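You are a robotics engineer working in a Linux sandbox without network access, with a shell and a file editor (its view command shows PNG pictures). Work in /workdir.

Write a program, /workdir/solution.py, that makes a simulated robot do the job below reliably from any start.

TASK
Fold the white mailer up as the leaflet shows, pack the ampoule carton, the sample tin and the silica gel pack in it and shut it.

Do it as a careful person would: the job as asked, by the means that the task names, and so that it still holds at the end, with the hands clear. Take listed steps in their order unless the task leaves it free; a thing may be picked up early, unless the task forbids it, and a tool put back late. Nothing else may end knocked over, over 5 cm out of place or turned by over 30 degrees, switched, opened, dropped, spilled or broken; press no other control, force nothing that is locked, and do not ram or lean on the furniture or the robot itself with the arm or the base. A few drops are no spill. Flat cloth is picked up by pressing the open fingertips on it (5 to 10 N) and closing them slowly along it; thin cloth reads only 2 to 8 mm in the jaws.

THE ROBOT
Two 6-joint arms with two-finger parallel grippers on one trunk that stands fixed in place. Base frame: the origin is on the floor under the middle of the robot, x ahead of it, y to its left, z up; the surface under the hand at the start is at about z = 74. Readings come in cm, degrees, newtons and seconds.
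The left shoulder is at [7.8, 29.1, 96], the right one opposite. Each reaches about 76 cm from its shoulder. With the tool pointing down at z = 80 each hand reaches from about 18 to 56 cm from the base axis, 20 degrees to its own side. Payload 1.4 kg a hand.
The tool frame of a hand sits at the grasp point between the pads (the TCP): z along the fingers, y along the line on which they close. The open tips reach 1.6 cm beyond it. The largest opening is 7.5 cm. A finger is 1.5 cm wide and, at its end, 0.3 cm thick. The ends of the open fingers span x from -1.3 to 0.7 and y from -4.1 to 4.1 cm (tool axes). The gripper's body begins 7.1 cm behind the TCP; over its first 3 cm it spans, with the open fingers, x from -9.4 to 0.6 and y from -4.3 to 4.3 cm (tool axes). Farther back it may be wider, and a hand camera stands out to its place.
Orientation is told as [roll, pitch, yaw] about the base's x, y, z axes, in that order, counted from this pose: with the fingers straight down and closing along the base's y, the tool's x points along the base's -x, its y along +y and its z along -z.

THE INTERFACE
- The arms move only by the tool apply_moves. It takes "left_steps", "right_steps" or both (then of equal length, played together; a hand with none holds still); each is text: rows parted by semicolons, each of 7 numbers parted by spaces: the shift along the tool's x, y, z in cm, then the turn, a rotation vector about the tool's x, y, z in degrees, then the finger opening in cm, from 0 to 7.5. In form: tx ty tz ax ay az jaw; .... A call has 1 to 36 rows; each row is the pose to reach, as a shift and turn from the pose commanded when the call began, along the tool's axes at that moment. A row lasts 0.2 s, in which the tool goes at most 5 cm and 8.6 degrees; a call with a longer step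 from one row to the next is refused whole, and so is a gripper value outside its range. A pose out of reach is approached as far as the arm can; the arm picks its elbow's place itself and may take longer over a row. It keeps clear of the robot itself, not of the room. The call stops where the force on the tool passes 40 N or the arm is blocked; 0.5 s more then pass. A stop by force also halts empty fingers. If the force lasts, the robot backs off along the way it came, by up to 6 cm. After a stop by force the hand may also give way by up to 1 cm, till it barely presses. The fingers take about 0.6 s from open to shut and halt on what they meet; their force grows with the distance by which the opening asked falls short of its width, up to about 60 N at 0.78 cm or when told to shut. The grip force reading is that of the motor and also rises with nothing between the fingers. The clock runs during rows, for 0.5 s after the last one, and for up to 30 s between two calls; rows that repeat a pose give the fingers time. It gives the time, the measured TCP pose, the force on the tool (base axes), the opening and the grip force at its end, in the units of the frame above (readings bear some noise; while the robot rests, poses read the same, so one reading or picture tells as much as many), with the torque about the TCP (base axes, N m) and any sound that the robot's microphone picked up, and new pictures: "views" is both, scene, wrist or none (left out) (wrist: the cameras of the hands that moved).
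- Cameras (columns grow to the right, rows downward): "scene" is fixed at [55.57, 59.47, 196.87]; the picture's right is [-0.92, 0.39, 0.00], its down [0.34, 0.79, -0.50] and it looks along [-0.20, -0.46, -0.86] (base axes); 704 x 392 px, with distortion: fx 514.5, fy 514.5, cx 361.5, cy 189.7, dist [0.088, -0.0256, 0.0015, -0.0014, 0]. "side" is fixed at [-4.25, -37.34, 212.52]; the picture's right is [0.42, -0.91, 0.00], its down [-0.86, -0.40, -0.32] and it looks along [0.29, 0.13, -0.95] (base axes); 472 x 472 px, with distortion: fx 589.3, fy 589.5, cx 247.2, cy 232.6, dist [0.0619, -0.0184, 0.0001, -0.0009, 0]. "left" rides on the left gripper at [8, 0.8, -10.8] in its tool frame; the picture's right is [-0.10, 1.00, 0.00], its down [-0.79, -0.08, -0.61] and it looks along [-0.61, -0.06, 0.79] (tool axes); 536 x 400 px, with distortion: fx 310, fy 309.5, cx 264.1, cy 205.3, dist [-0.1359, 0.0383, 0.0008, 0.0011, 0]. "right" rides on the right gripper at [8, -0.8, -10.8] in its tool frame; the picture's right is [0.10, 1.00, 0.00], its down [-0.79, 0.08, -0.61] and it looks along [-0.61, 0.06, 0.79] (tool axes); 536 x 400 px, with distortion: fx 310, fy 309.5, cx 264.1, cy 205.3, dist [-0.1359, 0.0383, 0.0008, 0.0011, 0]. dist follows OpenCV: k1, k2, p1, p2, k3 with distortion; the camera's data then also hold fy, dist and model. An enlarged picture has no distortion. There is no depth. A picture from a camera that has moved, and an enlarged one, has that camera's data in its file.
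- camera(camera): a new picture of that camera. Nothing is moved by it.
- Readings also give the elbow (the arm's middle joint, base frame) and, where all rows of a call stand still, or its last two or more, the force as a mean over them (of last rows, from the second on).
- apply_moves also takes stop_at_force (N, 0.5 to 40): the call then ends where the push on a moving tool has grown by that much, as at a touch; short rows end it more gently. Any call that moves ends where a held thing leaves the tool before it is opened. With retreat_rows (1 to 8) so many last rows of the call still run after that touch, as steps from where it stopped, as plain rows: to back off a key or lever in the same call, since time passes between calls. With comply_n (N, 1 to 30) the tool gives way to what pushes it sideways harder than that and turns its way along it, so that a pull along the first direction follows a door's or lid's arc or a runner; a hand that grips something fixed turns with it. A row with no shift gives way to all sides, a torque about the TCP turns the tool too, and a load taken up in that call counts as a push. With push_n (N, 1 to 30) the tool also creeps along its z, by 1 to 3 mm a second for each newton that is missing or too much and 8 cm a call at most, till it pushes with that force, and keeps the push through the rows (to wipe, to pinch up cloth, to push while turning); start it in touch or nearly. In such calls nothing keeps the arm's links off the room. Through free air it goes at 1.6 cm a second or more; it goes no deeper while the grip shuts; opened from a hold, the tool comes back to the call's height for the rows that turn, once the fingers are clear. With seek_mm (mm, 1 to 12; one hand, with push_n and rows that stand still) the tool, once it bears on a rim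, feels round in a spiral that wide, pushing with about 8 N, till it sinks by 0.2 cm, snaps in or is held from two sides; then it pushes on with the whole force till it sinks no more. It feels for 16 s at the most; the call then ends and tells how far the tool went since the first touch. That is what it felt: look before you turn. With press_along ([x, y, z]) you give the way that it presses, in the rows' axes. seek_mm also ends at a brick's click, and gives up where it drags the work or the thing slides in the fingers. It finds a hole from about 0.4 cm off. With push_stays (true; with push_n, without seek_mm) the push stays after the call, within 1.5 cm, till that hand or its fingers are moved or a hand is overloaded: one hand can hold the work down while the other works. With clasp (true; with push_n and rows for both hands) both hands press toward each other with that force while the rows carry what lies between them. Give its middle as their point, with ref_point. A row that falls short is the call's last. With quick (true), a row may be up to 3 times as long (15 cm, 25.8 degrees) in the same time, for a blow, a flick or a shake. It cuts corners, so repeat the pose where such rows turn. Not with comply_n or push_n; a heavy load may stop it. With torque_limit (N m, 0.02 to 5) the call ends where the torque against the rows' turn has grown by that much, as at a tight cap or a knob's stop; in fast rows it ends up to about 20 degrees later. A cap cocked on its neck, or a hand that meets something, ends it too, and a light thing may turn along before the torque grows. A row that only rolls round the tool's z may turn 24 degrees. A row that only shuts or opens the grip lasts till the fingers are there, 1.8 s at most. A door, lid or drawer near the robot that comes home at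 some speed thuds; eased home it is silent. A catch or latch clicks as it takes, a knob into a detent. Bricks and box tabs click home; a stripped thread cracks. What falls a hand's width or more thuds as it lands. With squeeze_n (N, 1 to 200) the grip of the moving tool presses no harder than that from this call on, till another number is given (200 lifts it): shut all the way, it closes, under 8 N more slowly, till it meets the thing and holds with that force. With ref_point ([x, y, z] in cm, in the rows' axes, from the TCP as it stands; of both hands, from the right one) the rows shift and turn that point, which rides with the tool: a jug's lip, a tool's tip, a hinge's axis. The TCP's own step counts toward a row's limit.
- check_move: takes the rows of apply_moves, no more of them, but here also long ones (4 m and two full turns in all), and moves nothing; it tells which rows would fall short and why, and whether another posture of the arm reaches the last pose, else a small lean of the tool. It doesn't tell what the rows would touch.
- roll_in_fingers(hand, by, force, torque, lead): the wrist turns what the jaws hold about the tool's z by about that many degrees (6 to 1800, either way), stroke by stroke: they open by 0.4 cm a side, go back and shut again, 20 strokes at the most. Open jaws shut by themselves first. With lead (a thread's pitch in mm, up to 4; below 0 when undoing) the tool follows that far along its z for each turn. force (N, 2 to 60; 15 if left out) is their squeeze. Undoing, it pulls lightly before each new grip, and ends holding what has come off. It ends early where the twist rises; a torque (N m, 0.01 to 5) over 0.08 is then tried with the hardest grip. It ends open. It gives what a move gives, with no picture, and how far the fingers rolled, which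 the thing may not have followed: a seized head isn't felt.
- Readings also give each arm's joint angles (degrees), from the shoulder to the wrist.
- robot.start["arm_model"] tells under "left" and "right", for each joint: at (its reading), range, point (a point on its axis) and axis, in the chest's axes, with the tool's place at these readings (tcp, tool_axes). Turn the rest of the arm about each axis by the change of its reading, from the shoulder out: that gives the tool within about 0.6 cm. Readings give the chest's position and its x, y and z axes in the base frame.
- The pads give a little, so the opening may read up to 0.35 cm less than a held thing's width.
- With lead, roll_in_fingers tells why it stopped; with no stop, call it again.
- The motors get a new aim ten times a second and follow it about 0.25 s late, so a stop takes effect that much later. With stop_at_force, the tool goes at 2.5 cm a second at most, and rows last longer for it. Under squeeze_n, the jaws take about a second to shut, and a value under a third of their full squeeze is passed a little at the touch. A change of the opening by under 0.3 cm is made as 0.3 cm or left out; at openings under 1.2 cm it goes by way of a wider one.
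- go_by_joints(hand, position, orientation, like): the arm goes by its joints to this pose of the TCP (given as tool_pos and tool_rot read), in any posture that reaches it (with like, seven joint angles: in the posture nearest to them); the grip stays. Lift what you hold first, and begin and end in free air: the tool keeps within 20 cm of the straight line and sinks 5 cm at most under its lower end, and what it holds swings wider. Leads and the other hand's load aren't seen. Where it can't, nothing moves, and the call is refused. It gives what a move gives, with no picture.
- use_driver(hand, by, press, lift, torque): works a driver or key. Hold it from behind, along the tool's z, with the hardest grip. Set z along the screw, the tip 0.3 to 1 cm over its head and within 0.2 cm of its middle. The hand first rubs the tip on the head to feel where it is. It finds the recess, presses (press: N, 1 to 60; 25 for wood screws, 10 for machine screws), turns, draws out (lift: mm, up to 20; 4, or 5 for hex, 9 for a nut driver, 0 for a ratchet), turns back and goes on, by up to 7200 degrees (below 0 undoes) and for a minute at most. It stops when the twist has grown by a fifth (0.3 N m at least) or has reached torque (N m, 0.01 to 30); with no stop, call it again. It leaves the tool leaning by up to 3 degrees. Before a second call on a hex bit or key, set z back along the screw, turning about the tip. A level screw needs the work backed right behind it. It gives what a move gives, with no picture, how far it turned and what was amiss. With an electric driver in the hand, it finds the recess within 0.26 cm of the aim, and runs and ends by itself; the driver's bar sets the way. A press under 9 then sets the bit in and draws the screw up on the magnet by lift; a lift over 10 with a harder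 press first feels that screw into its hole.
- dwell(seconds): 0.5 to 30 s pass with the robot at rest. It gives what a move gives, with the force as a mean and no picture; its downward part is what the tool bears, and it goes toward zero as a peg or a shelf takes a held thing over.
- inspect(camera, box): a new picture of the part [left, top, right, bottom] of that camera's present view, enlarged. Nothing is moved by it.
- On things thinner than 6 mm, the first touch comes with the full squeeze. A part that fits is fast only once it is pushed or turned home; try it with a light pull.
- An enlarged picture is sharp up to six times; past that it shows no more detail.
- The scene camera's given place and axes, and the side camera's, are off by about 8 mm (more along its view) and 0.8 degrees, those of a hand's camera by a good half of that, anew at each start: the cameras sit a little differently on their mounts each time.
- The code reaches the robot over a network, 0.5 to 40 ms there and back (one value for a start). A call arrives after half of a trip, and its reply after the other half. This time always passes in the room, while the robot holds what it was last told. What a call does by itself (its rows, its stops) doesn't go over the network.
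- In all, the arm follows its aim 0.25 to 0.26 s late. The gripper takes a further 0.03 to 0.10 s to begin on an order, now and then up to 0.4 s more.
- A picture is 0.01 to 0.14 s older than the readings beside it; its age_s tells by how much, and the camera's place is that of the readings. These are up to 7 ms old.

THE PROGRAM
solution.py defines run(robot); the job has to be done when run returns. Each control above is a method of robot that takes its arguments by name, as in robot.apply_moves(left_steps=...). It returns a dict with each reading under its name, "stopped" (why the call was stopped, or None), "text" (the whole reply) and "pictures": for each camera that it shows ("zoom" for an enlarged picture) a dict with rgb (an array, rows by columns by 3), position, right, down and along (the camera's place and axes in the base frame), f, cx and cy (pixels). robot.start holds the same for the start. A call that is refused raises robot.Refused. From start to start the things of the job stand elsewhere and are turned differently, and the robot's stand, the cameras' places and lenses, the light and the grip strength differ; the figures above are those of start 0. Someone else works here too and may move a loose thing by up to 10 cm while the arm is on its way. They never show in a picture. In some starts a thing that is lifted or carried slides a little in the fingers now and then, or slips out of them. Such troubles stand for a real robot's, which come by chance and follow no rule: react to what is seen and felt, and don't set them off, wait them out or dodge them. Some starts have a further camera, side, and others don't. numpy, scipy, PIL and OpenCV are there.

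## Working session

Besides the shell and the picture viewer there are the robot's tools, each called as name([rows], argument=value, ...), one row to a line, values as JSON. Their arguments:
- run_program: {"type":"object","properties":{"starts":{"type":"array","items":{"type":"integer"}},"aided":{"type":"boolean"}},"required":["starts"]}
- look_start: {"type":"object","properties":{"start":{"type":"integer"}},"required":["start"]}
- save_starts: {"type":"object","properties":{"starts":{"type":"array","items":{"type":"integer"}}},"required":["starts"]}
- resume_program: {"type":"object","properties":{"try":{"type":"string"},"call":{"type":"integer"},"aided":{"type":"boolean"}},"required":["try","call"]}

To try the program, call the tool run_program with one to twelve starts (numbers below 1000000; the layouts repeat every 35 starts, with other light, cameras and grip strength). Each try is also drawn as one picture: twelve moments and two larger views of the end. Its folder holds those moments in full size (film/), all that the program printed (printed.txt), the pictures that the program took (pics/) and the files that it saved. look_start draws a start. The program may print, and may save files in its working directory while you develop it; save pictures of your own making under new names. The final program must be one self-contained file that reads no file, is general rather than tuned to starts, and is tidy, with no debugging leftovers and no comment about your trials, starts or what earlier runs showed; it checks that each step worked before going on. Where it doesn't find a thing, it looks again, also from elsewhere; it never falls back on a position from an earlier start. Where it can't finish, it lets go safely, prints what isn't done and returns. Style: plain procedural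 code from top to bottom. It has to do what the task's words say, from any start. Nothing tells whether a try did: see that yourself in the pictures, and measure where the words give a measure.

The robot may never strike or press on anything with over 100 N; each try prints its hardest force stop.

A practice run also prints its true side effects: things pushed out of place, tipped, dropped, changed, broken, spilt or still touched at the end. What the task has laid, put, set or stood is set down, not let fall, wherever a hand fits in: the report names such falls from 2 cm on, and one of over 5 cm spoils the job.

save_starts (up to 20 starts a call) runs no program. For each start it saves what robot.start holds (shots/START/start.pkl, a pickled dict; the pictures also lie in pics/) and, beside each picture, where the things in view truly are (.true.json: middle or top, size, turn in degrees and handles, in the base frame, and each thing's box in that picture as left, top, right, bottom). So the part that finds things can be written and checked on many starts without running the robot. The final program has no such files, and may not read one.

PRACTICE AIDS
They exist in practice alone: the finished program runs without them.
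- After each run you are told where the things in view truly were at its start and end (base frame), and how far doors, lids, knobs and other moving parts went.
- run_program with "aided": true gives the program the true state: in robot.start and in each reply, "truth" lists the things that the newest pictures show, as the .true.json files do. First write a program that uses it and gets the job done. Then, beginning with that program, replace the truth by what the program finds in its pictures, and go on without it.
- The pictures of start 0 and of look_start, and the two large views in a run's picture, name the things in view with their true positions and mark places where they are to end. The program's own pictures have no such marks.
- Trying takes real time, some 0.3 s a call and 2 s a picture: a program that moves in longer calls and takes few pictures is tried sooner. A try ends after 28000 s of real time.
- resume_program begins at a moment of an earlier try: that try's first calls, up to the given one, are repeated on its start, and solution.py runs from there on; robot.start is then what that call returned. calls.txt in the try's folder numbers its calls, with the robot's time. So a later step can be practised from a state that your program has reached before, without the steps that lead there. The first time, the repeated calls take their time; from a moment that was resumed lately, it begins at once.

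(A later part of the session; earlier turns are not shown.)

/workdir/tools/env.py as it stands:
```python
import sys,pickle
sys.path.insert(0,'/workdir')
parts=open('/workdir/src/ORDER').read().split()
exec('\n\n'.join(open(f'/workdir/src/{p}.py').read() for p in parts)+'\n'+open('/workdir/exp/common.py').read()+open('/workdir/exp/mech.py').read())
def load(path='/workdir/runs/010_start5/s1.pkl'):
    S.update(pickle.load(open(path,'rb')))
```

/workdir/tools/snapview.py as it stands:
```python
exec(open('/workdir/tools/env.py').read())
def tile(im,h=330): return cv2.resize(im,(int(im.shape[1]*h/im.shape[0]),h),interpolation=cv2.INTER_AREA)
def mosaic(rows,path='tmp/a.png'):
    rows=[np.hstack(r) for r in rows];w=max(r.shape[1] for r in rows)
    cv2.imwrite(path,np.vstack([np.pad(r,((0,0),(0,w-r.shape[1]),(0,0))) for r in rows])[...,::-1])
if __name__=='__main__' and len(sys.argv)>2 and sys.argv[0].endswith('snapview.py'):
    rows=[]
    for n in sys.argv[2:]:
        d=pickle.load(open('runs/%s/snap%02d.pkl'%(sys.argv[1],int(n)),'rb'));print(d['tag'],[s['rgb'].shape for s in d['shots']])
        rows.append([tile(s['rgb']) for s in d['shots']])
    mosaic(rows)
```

```bash
cd /workdir && cat src/lid.py && cat src/steps.py src/main.py
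```

```text
# ---------------------------------------------------------------- shutting the lid
def tray_grip(jaw=0, up=0):
    return W(4, -5.9, 4.3 + up), att(180, 42), jaw


def hold_tray(goal):
    """Take the tray by its front wall with the right hand, bring it to goal and hold it down there."""
    drag(goal, tray_grip)
    press("right", 10)
    survey()


def stand_lid():
    """Push the lid from behind until it stays nearly upright."""
    rot, first = att(0, -50, 0, -1), S["angles"]["lid"]

    def at(angle):
        return against("lid", {"back": 89, "lid": angle}, -6, 18.5, rot), rot, 0

    swing("left", W(-22, 2, 14), att(40, -10, 10, -1), 0)
    swing("left", at(min(first - 10, -22))[0] + V(-12, 0, 3), rot, 0)
    if first < -17:
        move({"left": [(at(first - 10)[0] + V(-6, 0, 0), rot, 0), at(first - 10)]}, step=1.5)
        move({"left": [at(angle) for angle in np.linspace(first, 22, 6)]}, step=0.8)
        move({"left": [at(0), at(-22)]}, step=1)
        shift("left", V(-10, 0, 0))
        S["angles"]["lid"] = -7
    survey()


def wing_pose(side, angle, lid, gap=0):
    """The hand's pose while it folds a wing: one finger pushes the wing, the other waits behind the lid."""
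    name, rot = named("wing", side), att(3, -55, 0, side)
    angles = {"back": 90, "lid": lid, name: angle}
    radius, y = np.interp(angle, [60, 130], [4.2, 3.5]), 17.2
    jaw = max(0, radius * np.sin(np.radians(angle)) + np.interp(angle, [0, 60, 100, 125], [0, 1.8, 1.8, 0.7]))
    if angle <= 90:
        p = against(name, angles, (8.21 + radius) * side, y, rot) + rot[:, 1] * side * jaw / 2
    else:
        p = contact(name, angles, (8.21 + radius) * side, y, rot, jaw, finger=-side)
    return p + gap * side * rot[:, 1], rot, jaw


def fold_wing(side, lid):
    """Fold a wing flat against the lid and squeeze both between the fingers."""
    hand = hand_on(side)
    p, rot, _ = wing_pose(side, 0, lid - 6, 1.2)
    swing(hand, p + V(6 * side, 0, 2), rot, 0)
    move({hand: [(p, rot, 0)]}, step=1.5)
    move({hand: [wing_pose(side, angle, lid) for angle in np.linspace(0, 90, 7)]}, step=0.8)
    move({hand: [wing_pose(side, angle, lid) for angle in (105, 120, 135, 150, 162)]}, step=0.6)
    if set_jaw(hand, 0 if side < 0 else 0.3) < 0.4:
        raise Trouble("the %s wing did not fold" % hand)
    S["angles"].update({named("wing", side): 172, "lid": lid})


def leave_wing(side):
    hand = hand_on(side)
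    set_jaw(hand, 2)
    move({hand: [wing_pose(side, angle, -1) for angle in (135, 115, 95, 85)]}, step=1)
    shift(hand, V(7 * side, 0, 3))
    S["angles"][named("wing", side)] = 97


def astride(lid, tuck, radius, wider=0, newtons=0, lean=25):
    """The right hand's pose with one finger on the tuck flap, radius from its crease, and the other behind the lid."""
    angles, tilt = {"back": 90, "lid": lid, "tuck": tuck}, np.interp(lid, [12, 55], [0, 38])
    across, face = turn(X, tilt) @ Y, panel_frames(angles)["lid"][0][:, 2]
    rot = turn(V(1, 0, 0), tilt) @ att(180, lean)
    finger = B(contact("tuck", angles, 1, 23.84 + radius, rot, 1, finger=1)) - across / 2
    to_crease = on_panel("lid", angles, 0, 23.84, -CARD / 2) - finger
    jaw = max(0, max(to_crease @ across, to_crease @ face / (across @ face)) + wider)
    return W(*(finger + across * jaw / 2)), rot, jaw, newtons * normal("tuck", angles)


def crease_tuck():
    """Take the tuck flap between the right hand's fingers and bend it forward, so that it can be pushed from above."""
    def at(angle, jaw=0, up=0, newtons=0):
        rot = turn(V(1, 0, 0), angle) @ att(180, 40)
        return W(*on_panel("tuck", {"back": 90, "tuck": angle}, 1, 25.5)) - up * rot[:, 2], rot, jaw, V(0, newtons, 0)

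    first = S["angles"]["tuck"]
    move({"right": [at(first, 5, 7), at(first, 5)]}, step=1.5)
    move({"right": [at(first)] * 3})
    if not 0.1 < S["reply"]["right_width"] < 0.7:
        raise Trouble("the right hand did not get hold of the tuck flap")
    move({"right": [at(angle, 0, 0, 5) for angle in np.linspace(first, 78, 7)[1:]] + [at(78, 0, 0, 5)]}, step=0.6)
    move({"right": [at(55), at(35), at(35, 3.5), at(35, 3.5, 7)]}, step=1.2)


def fold_tuck():
    """Fold the tuck flap well past square and keep it so between the right hand's fingers."""
    def at(tuck, newtons, wider=0):
        return astride(0.9 * newtons * np.cos(np.radians(tuck)), tuck, 4.4, wider, newtons, np.interp(tuck, [30, 110], [45, 25]))

    p, rot = at(20, 0)[:2]
    move({"right": [(p + V(4, 0, 4), rot, 0), (p, rot, 0)]}, step=1.5)
    knots = ((33, 0), (48, 6), (60, 7), (75, 7, 1), (90, 7, 1.5), (102, 7, 1.5), (112, 6, 1.2))
    move({"right": [at(*knot) for knot in knots]}, step=0.6)
    move({"right": [astride(0, tuck, 4.2) for tuck in (118, 126, 126)]}, step=0.6)


def brace_pose(x, gap, up=0):
    rot = att(95, -7, 50, -1)
    return contact("back", {"back": 90}, -x, 9.3, rot) + V(0, gap, up), rot, 0


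def shut_lid():
    """Fold both wings and the tuck flap, lead them into the tray and press the lid down."""
    hold_tray(np.array([max(35, S["edges"][0, 0] + 7), np.clip(S["box"][1], -1, 3), -92]))
    stand_lid()
    fold_wing(-1, np.clip(S["angles"]["lid"] + 3, -12, 6))
    move({"left": [(*wing_pose(-1, 162, -1)[:2], 0)] * 2}, step=0.5)
    unpinch("right")
    move({"right": [(W(20, -4, 13), *meant_pose("right")[1:3])]})
    S["angles"]["lid"] = -2
    survey()
    fold_wing(1, -2)
    leave_wing(1)
    survey({"wing R": (40, 91, 115)})
    swing("right", W(13, 6, 22.5), att(180, 40), 5)
    if S["angles"]["tuck"] < 28:
        crease_tuck()
    fold_tuck()
    survey({"tuck": (20, 121, 135)})
    if S["angles"]["tuck"] < 100:
        raise Trouble("the tuck flap did not fold")
    leave_wing(-1)
    swing("left", W(-20, 6, 12), att(50, -20, 25, -1), 0)
    swing("left", *brace_pose(13, 2, 2))
    S["angles"]["wing L"] = 135
    survey()
    move({"left": [brace_pose(8, 1.5), brace_pose(3, 1.2)]}, step=1.5)
    move({"left": [brace_pose(3, -0.2)]}, step=0.4)
    knots = ((10, 126, 4.2), (22, 126, 4), (35, 126, 3.8), (48, 126, 3.6), (55, 126, 3.5), (62, 126, 3.4),
             (69, 126, 3.2), (71, 110, 2.8), (71, 100, 2.6))
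    move({"right": [astride(*knot) for knot in knots]}, step=0.6)
    rot = turn(V(1, 0, 0), 25) @ att(180, 25)

    def on_lid(angle, newtons=0):
        return contact("lid", {"back": 90, "lid": angle}, 0, 21.6, rot, 6, finger=-1), rot, 6, -newtons * Z

    move({"right": [on_lid(71)]}, step=0.5)
    move({"right": [on_lid(78, 2), on_lid(86, 4), on_lid(91, 6), on_lid(92, 10), on_lid(92, 10)]}, step=0.4)
    move({"right": [on_lid(85), on_lid(70)]}, step=1)
    shift("right", 7 * Z)
    shift("left", V(0, 1.5, 0), V(-10, 2, 3))
    swing("left", W(-22, 2, 13), att(90, 10, 25, -1), 0)
    S["angles"].update({"back": 91, "lid": 91, "tuck": 88, "wing L": 100, "wing R": 91})


def card_outside(shots, name, **angles):
    """How strongly the shots speak for a panel at these angles where a shut mailer would leave the table bare."""
    number, flat = NAMES.index(name), 0.5 * np.dstack(np.mgrid[-16:17, 25:60])
    rots, shifts = placed_panels(S["box"], {"back": 90, **angles})
    points = flat @ rots[number, :, :2].T + shifts[number]
    corners = np.array([W(x, y, z) for x in (-9.8, 9.8) for y in (-6.5, 6.5) for z in (0, 7.1)])
    score = 0
    for shot in shots:
        eye, white = shot["pose"][0], shot["white"].copy()
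        cv2.fillConvexPoly(white, cv2.convexHull(project(shot, corners)[0].round().astype(np.int32)), np.nan)
        ground = eye[:2] + (points - eye)[..., :2] * (TABLE - eye[2]) / np.minimum(points[..., 2:] - eye[2], -1e-3)
        white = from_above(shot, white, points)[(panel_at(flat) == number) & on_table(ground, 1) & (value_at(S["room"], ground) > 1)]
        score += (white > 0.5).sum() - (white < 0.5).sum()
    return score


def is_shut():
    """Whether neither the lid nor the tuck flap shows outside the tray. If the lid does, its angle is noted."""
    shots = [look(hand) for hand in HANDS] + [zoom_on(W(0, 0, 8)[None], 22)]
    score, lid = max((card_outside(shots, "lid", lid=lid), lid) for lid in range(-40, 86, 3))
    if score > 8:
        S["angles"]["lid"] = lid
    return score <= 8 and all(card_outside(shots, "tuck", lid=88, tuck=tuck) <= 15 for tuck in (45, 60, 75))
# ---------------------------------------------------------------- the job
def until(done, step, ranges, what, tries=4):
    """Do a step, again if need be, until the pictures show it done.

    ranges holds (least, meant, most) for the angle of each crease that the step may bend."""
    for _ in range(tries):
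        if done(S["angles"]):
            return
        before = dict(S["angles"])
        try:
            step()
            take_stock(ranges)
        except Trouble as trouble:
            print("%s: %s" % (what, trouble))
            back_off()
            take_stock({name: (low, before[name], high) for name, (low, _, high) in ranges.items()})
    if not done(S["angles"]):
        raise Trouble(what + " did not succeed")


def fold_walls():
    until(lambda a: a["wing L"] > 18, lift_wing, {"wing L": (0, 28, 60)}, "lifting the lid wing")
    until(lambda a: a["front"] > 11, crease_front, {"front": (0, 16, 40)}, "creasing the front wall")
    until(lambda a: a["back"] > 76, fold_back,
          {"back": (0, 87, 100), "lid": (-50, -33, 10), "back ear L": (-60, -33, 0), "back ear R": (-60, -42, 0)},
          "folding the back wall")
    until(lambda a: a["front"] > 84, fold_front,
          {"front": (0, 86, 100), "front ear L": (-60, -33, 0), "front ear R": (-60, -33, 0)}, "folding the front wall")


def fold_all_ears():
    for side in (-1, 1):
        ears = [named("front ear", side), named("back ear", side)]
        until(lambda a: min(a[ear] for ear in ears) > 62, lambda: fold_ears(side),
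              {"front": (62, 79, 92), "back": (62, 77, 92), **dict.fromkeys(ears, (-60, 79, 100))},
              "folding the %s ears in" % hand_on(side))
    until(lambda a: min(a["front"], a["back"]) > 77, straighten_walls, {"front": (62, 85, 92), "back": (62, 83, 92)},
          "standing the walls upright")


def fold_sides():
    for side in (1, -1):
        wall, top, inner = (named(panel, side) for panel in ("wall", "top", "inner"))
        until(lambda a: wall in S["locked"] or (a[wall] > 80 and a[top] + a[inner] > 150), lambda: fold_side(side),
              {wall: (0, 90, 92), inner: (0, 98, 100)}, "folding the %s side" % hand_on(side))


def shut():
    for _ in range(3):
        try:
            if S["angles"]["lid"] < 25:
                shut_lid()
        except Trouble as trouble:
            print("shutting the lid: %s" % trouble)
            back_off()
        take_stock({"lid": (-40, S["angles"]["lid"], 95)})
        if is_shut():
            return
        survey({name: (0, S["angles"][name], 140) for name in ("tuck", "wing L", "wing R")})
    raise Trouble("the lid does not stay shut")
STEPS = [(get_bearings, "finding the mailer and the things"), (lay_out, "laying the blank out"),
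         (calibrate_closely, "taking its measure"), (fold_walls, "folding the front and back walls up"),
         (fold_all_ears, "folding the ears in"), (fold_sides, "folding the side walls"),
         (pack, "packing"), (shut, "shutting the lid")]


def run(robot):
    set_up(robot)
    for number, (step, _) in enumerate(STEPS):
        try:
            step()
        except (Trouble, robot.Refused) as trouble:
            print("Stopped: %s. Not done: %s." % (trouble, "; ".join(what for _, what in STEPS[number:])))
            back_off()
            return
    print("The mailer is folded, packed and shut.")
```

```bash
cd /workdir && tail -40 runs/116_start128/detail.txt; ls runs/116_start128 | head -80; tail -30 runs/116_start128/printed.txt
```

```text
25 fold_all_ears t402 [ 38.7   2.4 -91. ] 492/752 F78 B73 feR78 beR78  [0.06 0.08 0.11] {'feR': 83, 'feL': 80, 'beR': 78, 'beL': 77, 'WL': 28} 0
26 hold/pin_base t406 [ 38.7   2.3 -91. ] 407/645   [0.06 0.09 0.11] {'feL': 80, 'beL': 77, 'F': 78, 'WL': 28, 'B': 73, 'l': -34, 'feR': 83} 0
27 hold/pin_base t411 [ 38.7   2.5 -91. ] 358/558   [0.06 0.1  0.12] {'feL': 80, 'beL': 77, 'F': 78, 'B': 73, 'feR': 83, 'beR': 78, 'WL': 28, 'l': -34} 0
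28 fold_all_ears t445 [ 38.3   2.5 -93.3] 537/738 F89 B81  [0.05 0.09 0.1 ] {'feR': 83, 'feL': 80, 'beR': 78, 'WL': 28, 'beL': 77} 0
saved fold_all_ears 444.7
29 pinch/raise_side t447 [ 38.3   2.4 -93.2] 418/604   [0.05 0.09 0.12] {'F': 89, 'feL': 80, 'beL': 77, 'B': 81, 'feR': 83, 'l': -34, 'WL': 28} 0
30 raise_side/fold_side t450 [ 38.2   2.4 -93. ] 319/508   [0.06 0.09 0.18] {'F': 88, 'feL': 80, 'beL': 77, 'B': 81, 'feR': 83, 'beR': 78} 0
31 raise_side/fold_side t463 [ 38.    3.2 -92.4] 329/506 OR7  [0.06 0.11 0.14] {'F': 79, 'IR': 5, 'feL': 80, 'TR': 6, 'OR': 8, 'beL': 77, 'feR': 83, 'B': 80, 'beR': 78} 0
32 raise_side/fold_side t471 [ 38.    3.3 -92.5] 344/494   [0.06 0.09 0.14] {'IR': 3, 'TR': 8, 'F': 79, 'feR': 95, 'feL': 80, 'OR': 91, 'beR': 95, 'beL': 77, 'B': 78} 0
33 fold_sides t512 [ 38.8   3.8 -92.5] 435/673 OR90 IR97  [0.05 0.09 0.14] {'TR': 82, 'feL': 79, 'WL': 25, 'feR': 90, 'OR': 90, 'IR': 97, 'beL': 76} 0
34 pinch/raise_side t514 [ 38.8   3.9 -92.5] 407/583  ERR [-0.1  0.3 -0.2]  [0.05 0.11 0.15] {'F': 88, 'TR': 82, 'feR': 90, 'IR': 97, 'OR': 90, 'beR': 90, 'B': 90, 'feL': 79, 'l': -36, 'WL': 25} 0
35 raise_side/fold_side t518 [ 38.6   3.8 -92.6] 341/479   [0.05 0.12 0.17] {'F': 88, 'feR': 90, 'IR': 97, 'TR': 82, 'OR': 90, 'beR': 90, 'B': 90, 'feL': 79, 'beL': 76, 'WL': 25, 'l': -36} 1
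36 raise_side/fold_side t529 [ 38.4   3.4 -93. ] 296/365 OL7 ERR [-0.2  0.3 -0.2]  [0.06 0.16 0.22] {'F': 88, 'IL': 5, 'feR': 90, 'IR': 97, 'TR': 82, 'TL': 5, 'OR': 90, 'beR': 90, 'OL': 8, 'B': 90, 'feL': 79} 0
37 raise_side/fold_side t537 [ 38.4   3.2 -93.2] 247/356   [0.07 0.09 0.38] {'F': 88, 'IL': 3, 'TL': 9, 'feL': 90, 'feR': 90, 'OL': 90, 'IR': 97, 'TR': 82, 'OR': 90, 'beL': 90, 'beR': 90} 0
38 fold_sides t564 [ 38.6   3.4 -94.2] 452/622 OL90 IL97 ERR [-0.2  0.4 -0.5]  [0.06 0.08 0.21] {'TR': 82, 'TL': 82, 'WL': 25, 'feL': 90, 'feR': 90, 'OR': 90, 'OL': 90, 'IR': 97, 'IL': 97, 'beR': 90} 0
saved fold_sides 563.5
   find_thing t572 carton True [ 23.2  36.7 -21. ] err [-0.   0.3 -0.3] tilt 0
   pick_up t577 ('carton', (180, 0, 0), 4.14, 74.31, array([-0.7, -1.5,  0.5]))
39 pack_thing/pack t582 [ 38.6   3.2 -93.9] 348/474   [0.06 0.09 0.26] {'TL': 82, 'OL': 90, 'IL': 97, 'feL': 90, 'beL': 90, 'WL': 25, 'F': 89, 'B': 89, 'l': -36, 'IR': 97} 0
40 pack_thing/pack t586 [ 38.6   3.2 -94. ] 496/653   [0.05 0.08 0.2 ] {'TR': 82, 'F': 89, 'B': 89, 'l': -36, 'TL': 82, 'IR': 97, 'OR': 90, 'feR': 90, 'beR': 90, 'IL': 97, 'OL': 90} 0
   set_down t594 ('carton', array([39.01,  2.29, 74.94]))
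41 pack t600 [ 38.6   3.3 -94. ] 451/614   [0.06 0.07 0.21] {'TL': 82, 'TR': 82, 'WL': 25, 'feL': 90, 'OL': 90, 'feR': 90, 'OR': 90, 'IL': 97, 'IR': 97, 'beL': 90} 0
   find_thing t608 tin True [36.9 36.2  0. ] err [-0.2  0.3  0. ] tilt 0
   pick_up t613 ('tin', (20, 15, 0), 4.53, 74.47, array([-0.8,  0.5,  0.1]))
42 pack_thing/pack t619 [ 38.6   3.2 -94. ] 332/454   [0.06 0.1  0.22] {'OL': 90, 'TL': 82, 'IL': 97, 'beL': 90, 'feL': 90, 'WL': 25, 'B': 89, 'F': 89, 'l': -36, 'IR': 97} 0
43 pack_thing/pack t622 [ 38.6   3.2 -94. ] 436/568   [0.05 0.08 0.2 ] {'TL': 82, 'IL': 97, 'OL': 90, 'beL': 90, 'feL': 90, 'WL': 25, 'B': 89, 'F': 89, 'l': -36, 'TR': 82, 'IR': 97} 0
   set_down t630 ('tin', array([39.2 ,  6.76, 74.73]))
44 pack t635 [ 38.6   3.2 -94. ] 448/615   [0.06 0.07 0.21] {'TL': 82, 'TR': 82, 'WL': 25, 'feL': 90, 'feR': 90, 'OL': 90, 'OR': 90, 'IL': 97, 'IR': 97, 'beL': 90} 0
   find_thing t643 gel pack True [ 28.8 -29.5  69. ] err [-0.1 -0.3 -0.3] tilt 0
   pick_up t648 ('gel pack', (270, 10, 0), 4.92, 74.46, array([0.2, 0.1, 0.8]))
45 pack_thing/pack t655 [ 38.6   3.3 -94. ] 406/534   [0.06 0.09 0.22] {'OR': 90, 'TR': 82, 'IR': 97, 'beR': 90, 'feR': 90, 'B': 89, 'F': 89, 'l': -36, 'IL': 97} 0
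46 pack_thing/pack t658 [ 38.6   3.2 -94. ] 479/590   [0.05 0.08 0.2 ] {'TR': 82, 'IR': 97, 'OR': 90, 'beR': 90, 'feR': 90, 'B': 89, 'F': 89, 'l': -36, 'TL': 82, 'IL': 97} 0
   set_down t666 ('gel pack', array([38.6 , -1.56, 74.68]))
47 pack t671 [ 38.6   3.2 -94. ] 443/620   [0.06 0.07 0.22] {'TR': 82, 'TL': 82, 'WL': 25, 'feR': 90, 'OR': 90, 'feL': 90, 'IR': 97, 'OL': 90, 'IL': 97, 'beR': 90} 0
saved pack 670.7
48 pinch/drag t673 [ 38.6   3.3 -94.2] 402/519   [0.06 0.08 0.21] {'TR': 82, 'feR': 90, 'F': 89, 'IR': 97, 'OR': 90, 'beR': 90, 'TL': 82, 'B': 89, 'l': -36, 'WL': 25} 0
49 hold_tray/shut_lid t680 [ 35.    2.8 -92.7] 266/331   [0.06 0.09 0.29] {'feR': 90, 'F': 90, 'IR': 97, 'TR': 82, 'OR': 90, 'beR': 90, 'B': 89, 'WL': 25, 'feL': 90, 'IL': 97, 'TL': 82} 0
50 stand_lid/shut_lid t696 [ 35.1   2.8 -92.6] 255/313   [0.06 0.09 0.28] {'feR': 90, 'F': 90, 'IR': 97, 'TR': 82, 'OR': 90, 'WL': 28, 'beR': 90, 'B': 91, 'beL': 90, 'feL': 90, 'TL': 82} 0
51 shut_lid/shut t717 [ 35.    2.5 -92.9] 386/498   [0.06 0.08 0.21] {'WL': 172, 'TL': 82, 'beL': 90, 'IL': 97, 'OL': 90, 'B': 91, 'feL': 90, 'TR': 82} 0
52 shut t748 [ 35.    2.5 -92.9] 386/498 l-2 ERR [  7.2  -4.2 -39.4] WL173(true 103) FAILED [0.06 0.08 0.21] {'WL': 103, 'l': -4, 'TL': 82, 'beL': 90, 'B': 91, 'IL': 97, 'OL': 90, 'TR': 82, 'feR': 90, 'WR': 7} 0
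calibrate_closely.pkl
calls.txt
detail.txt
film
film.png
fold_all_ears.pkl
fold_sides.pkl
fold_walls.pkl
get_bearings.pkl
lay_out.pkl
pack.pkl
pics
printed.txt
snap01.pkl
snap02.pkl
snap03.pkl
snap04.pkl
snap05.pkl
snap06.pkl
snap07.pkl
snap08.pkl
snap09.pkl
snap10.pkl
snap11.pkl
snap12.pkl
snap13.pkl
snap14.pkl
snap15.pkl
snap16.pkl
snap17.pkl
snap18.pkl
snap19.pkl
snap20.pkl
snap21.pkl
snap22.pkl
snap23.pkl
snap24.pkl
snap25.pkl
snap26.pkl
snap27.pkl
snap28.pkl
snap29.pkl
snap30.pkl
snap31.pkl
snap32.pkl
snap33.pkl
snap34.pkl
snap35.pkl
snap36.pkl
snap37.pkl
snap38.pkl
snap39.pkl
snap40.pkl
snap41.pkl
snap42.pkl
snap43.pkl
snap44.pkl
snap45.pkl
snap46.pkl
snap47.pkl
snap48.pkl
snap49.pkl
snap50.pkl
snap51.pkl
snap52.pkl
solution.py
trace.txt
shutting the lid: the right wing did not fold
52 shut t748 [ 35.    2.5 -92.9] 386/498 l-2 ERR [  7.2  -4.2 -39.4] WL173(true 103) FAILED
[('shut', 2175), ('take_stock', 701), ('survey', 2242), ('survey', 997)] the mailer is not where it was and cannot be made out
```

```bash
cd /workdir && cat tools/tr.sh; tools/tr.sh 116_start128 715 750 'fe|be|O|T|I' | cut -c1-260 | head -70; python3 tools/snapview.py 116_start128 51 52
```

```text
#!/bin/bash
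# tr.sh RUN t0 t1 [regex of angle names to drop]
awk -v a=$2 -v b=$3 '$1>=a && $1<=b' /workdir/runs/$1/trace.txt | sed -E "s/ (${4:-zz})[LR]?-?[0-9]+//g; s/:[0-9]+\/[a-z_]+:[0-9]+ / /; s/-0,/0,/g"
715 shift L(-5.0,5.7,11.4|-1,2,-0|0.7,6) R(9.1,-5.8,10.1|-1,1,-0|3.0,0) d 0.3,0.2,-0.2  WL172 
717 shut_lid L(-5.0,5.7,11.4|0,1,0|0.7,6) R(20.1,-4.2,12.9|0,1,-1|3.0,0) d 0.4,0.1,-0.1  B91 WL172 
723 swing L(-5.2,5.7,11.4|1,1,-0|0.7,5) R(18.5,8.8,13.2|0,-1,0|0.0,39) d 0.2,0.1,0.6  B91 WL172 
724 fold_wing L(-5.2,5.7,11.4|0,1,0|0.7,6) R(12.4,8.8,11.3|1,1,-0|0.0,39) d 0.2,0.1,0.6  B91 WL172 
728 fold_wing L(-5.3,4.6,11.4|-6,-7,1|0.7,45) R(8.9,5.8,11.2|6,5,-0|5.6,0) d -0.7,-1.9,-7.4  B91 WL172 l-3 WR14 
730 fold_wing L(-5.2,4.9,11.4|-4,-3,2|0.6,40) R(5.2,6.3,11.2|4,1,-0|1.8,0) d -0.3,-1.1,-3.6  B91 WL172 WR18 
731 set_jaw L(-5.2,5.0,11.4|-3,-2,2|0.6,40) R(5.1,6.1,11.3|2,2,0|0.4,0) d -0.3,-1.0,-3.2  B91 WL172 WR20 
734 shift L(-5.1,5.4,11.4|1,-1,0|0.6,40) R(12.1,6.0,14.0|1,0,-1|0.4,0) d 0.3,-0.6,-1.7  B91 WL172 WR7 
735 set_jaw L(-5.1,5.5,11.5|0,-2,1|2.1,1) R(12.1,6.0,14.0|0,1,-0|0.4,0) d 0.3,-0.4,-3.0  B91 WL150 l-6 WR7 
737 shift L(-12.2,5.5,14.0|1,-2,-0|2.1,1) R(12.1,6.0,14.0|0,0,-1|0.4,0) d -6.1,1.5,6.3 tilt6 B91 WL143 l-7 WR7 
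742 swing L(-12.2,5.5,14.0|0,-1,0|2.1,1) R(17.8,-4.0,16.0|0,0,-0|7.5,0) d -6.1,1.5,6.9 tilt6 B91 F90 WL143 l-7 WR7 
748 swing L(-17.9,-3.9,16.1|-1,1,0|7.5,0) R(17.8,-4.0,16.0|0,1,-0|7.5,0) d -3.9,-7.4,39.4  B91 WL103 l-4 WR7 
shut_lid/shut [(400, 536, 3), (400, 536, 3), (390, 704, 3)]
shut [(400, 536, 3), (400, 536, 3), (390, 704, 3), (390, 704, 3), (390, 704, 3)]
```

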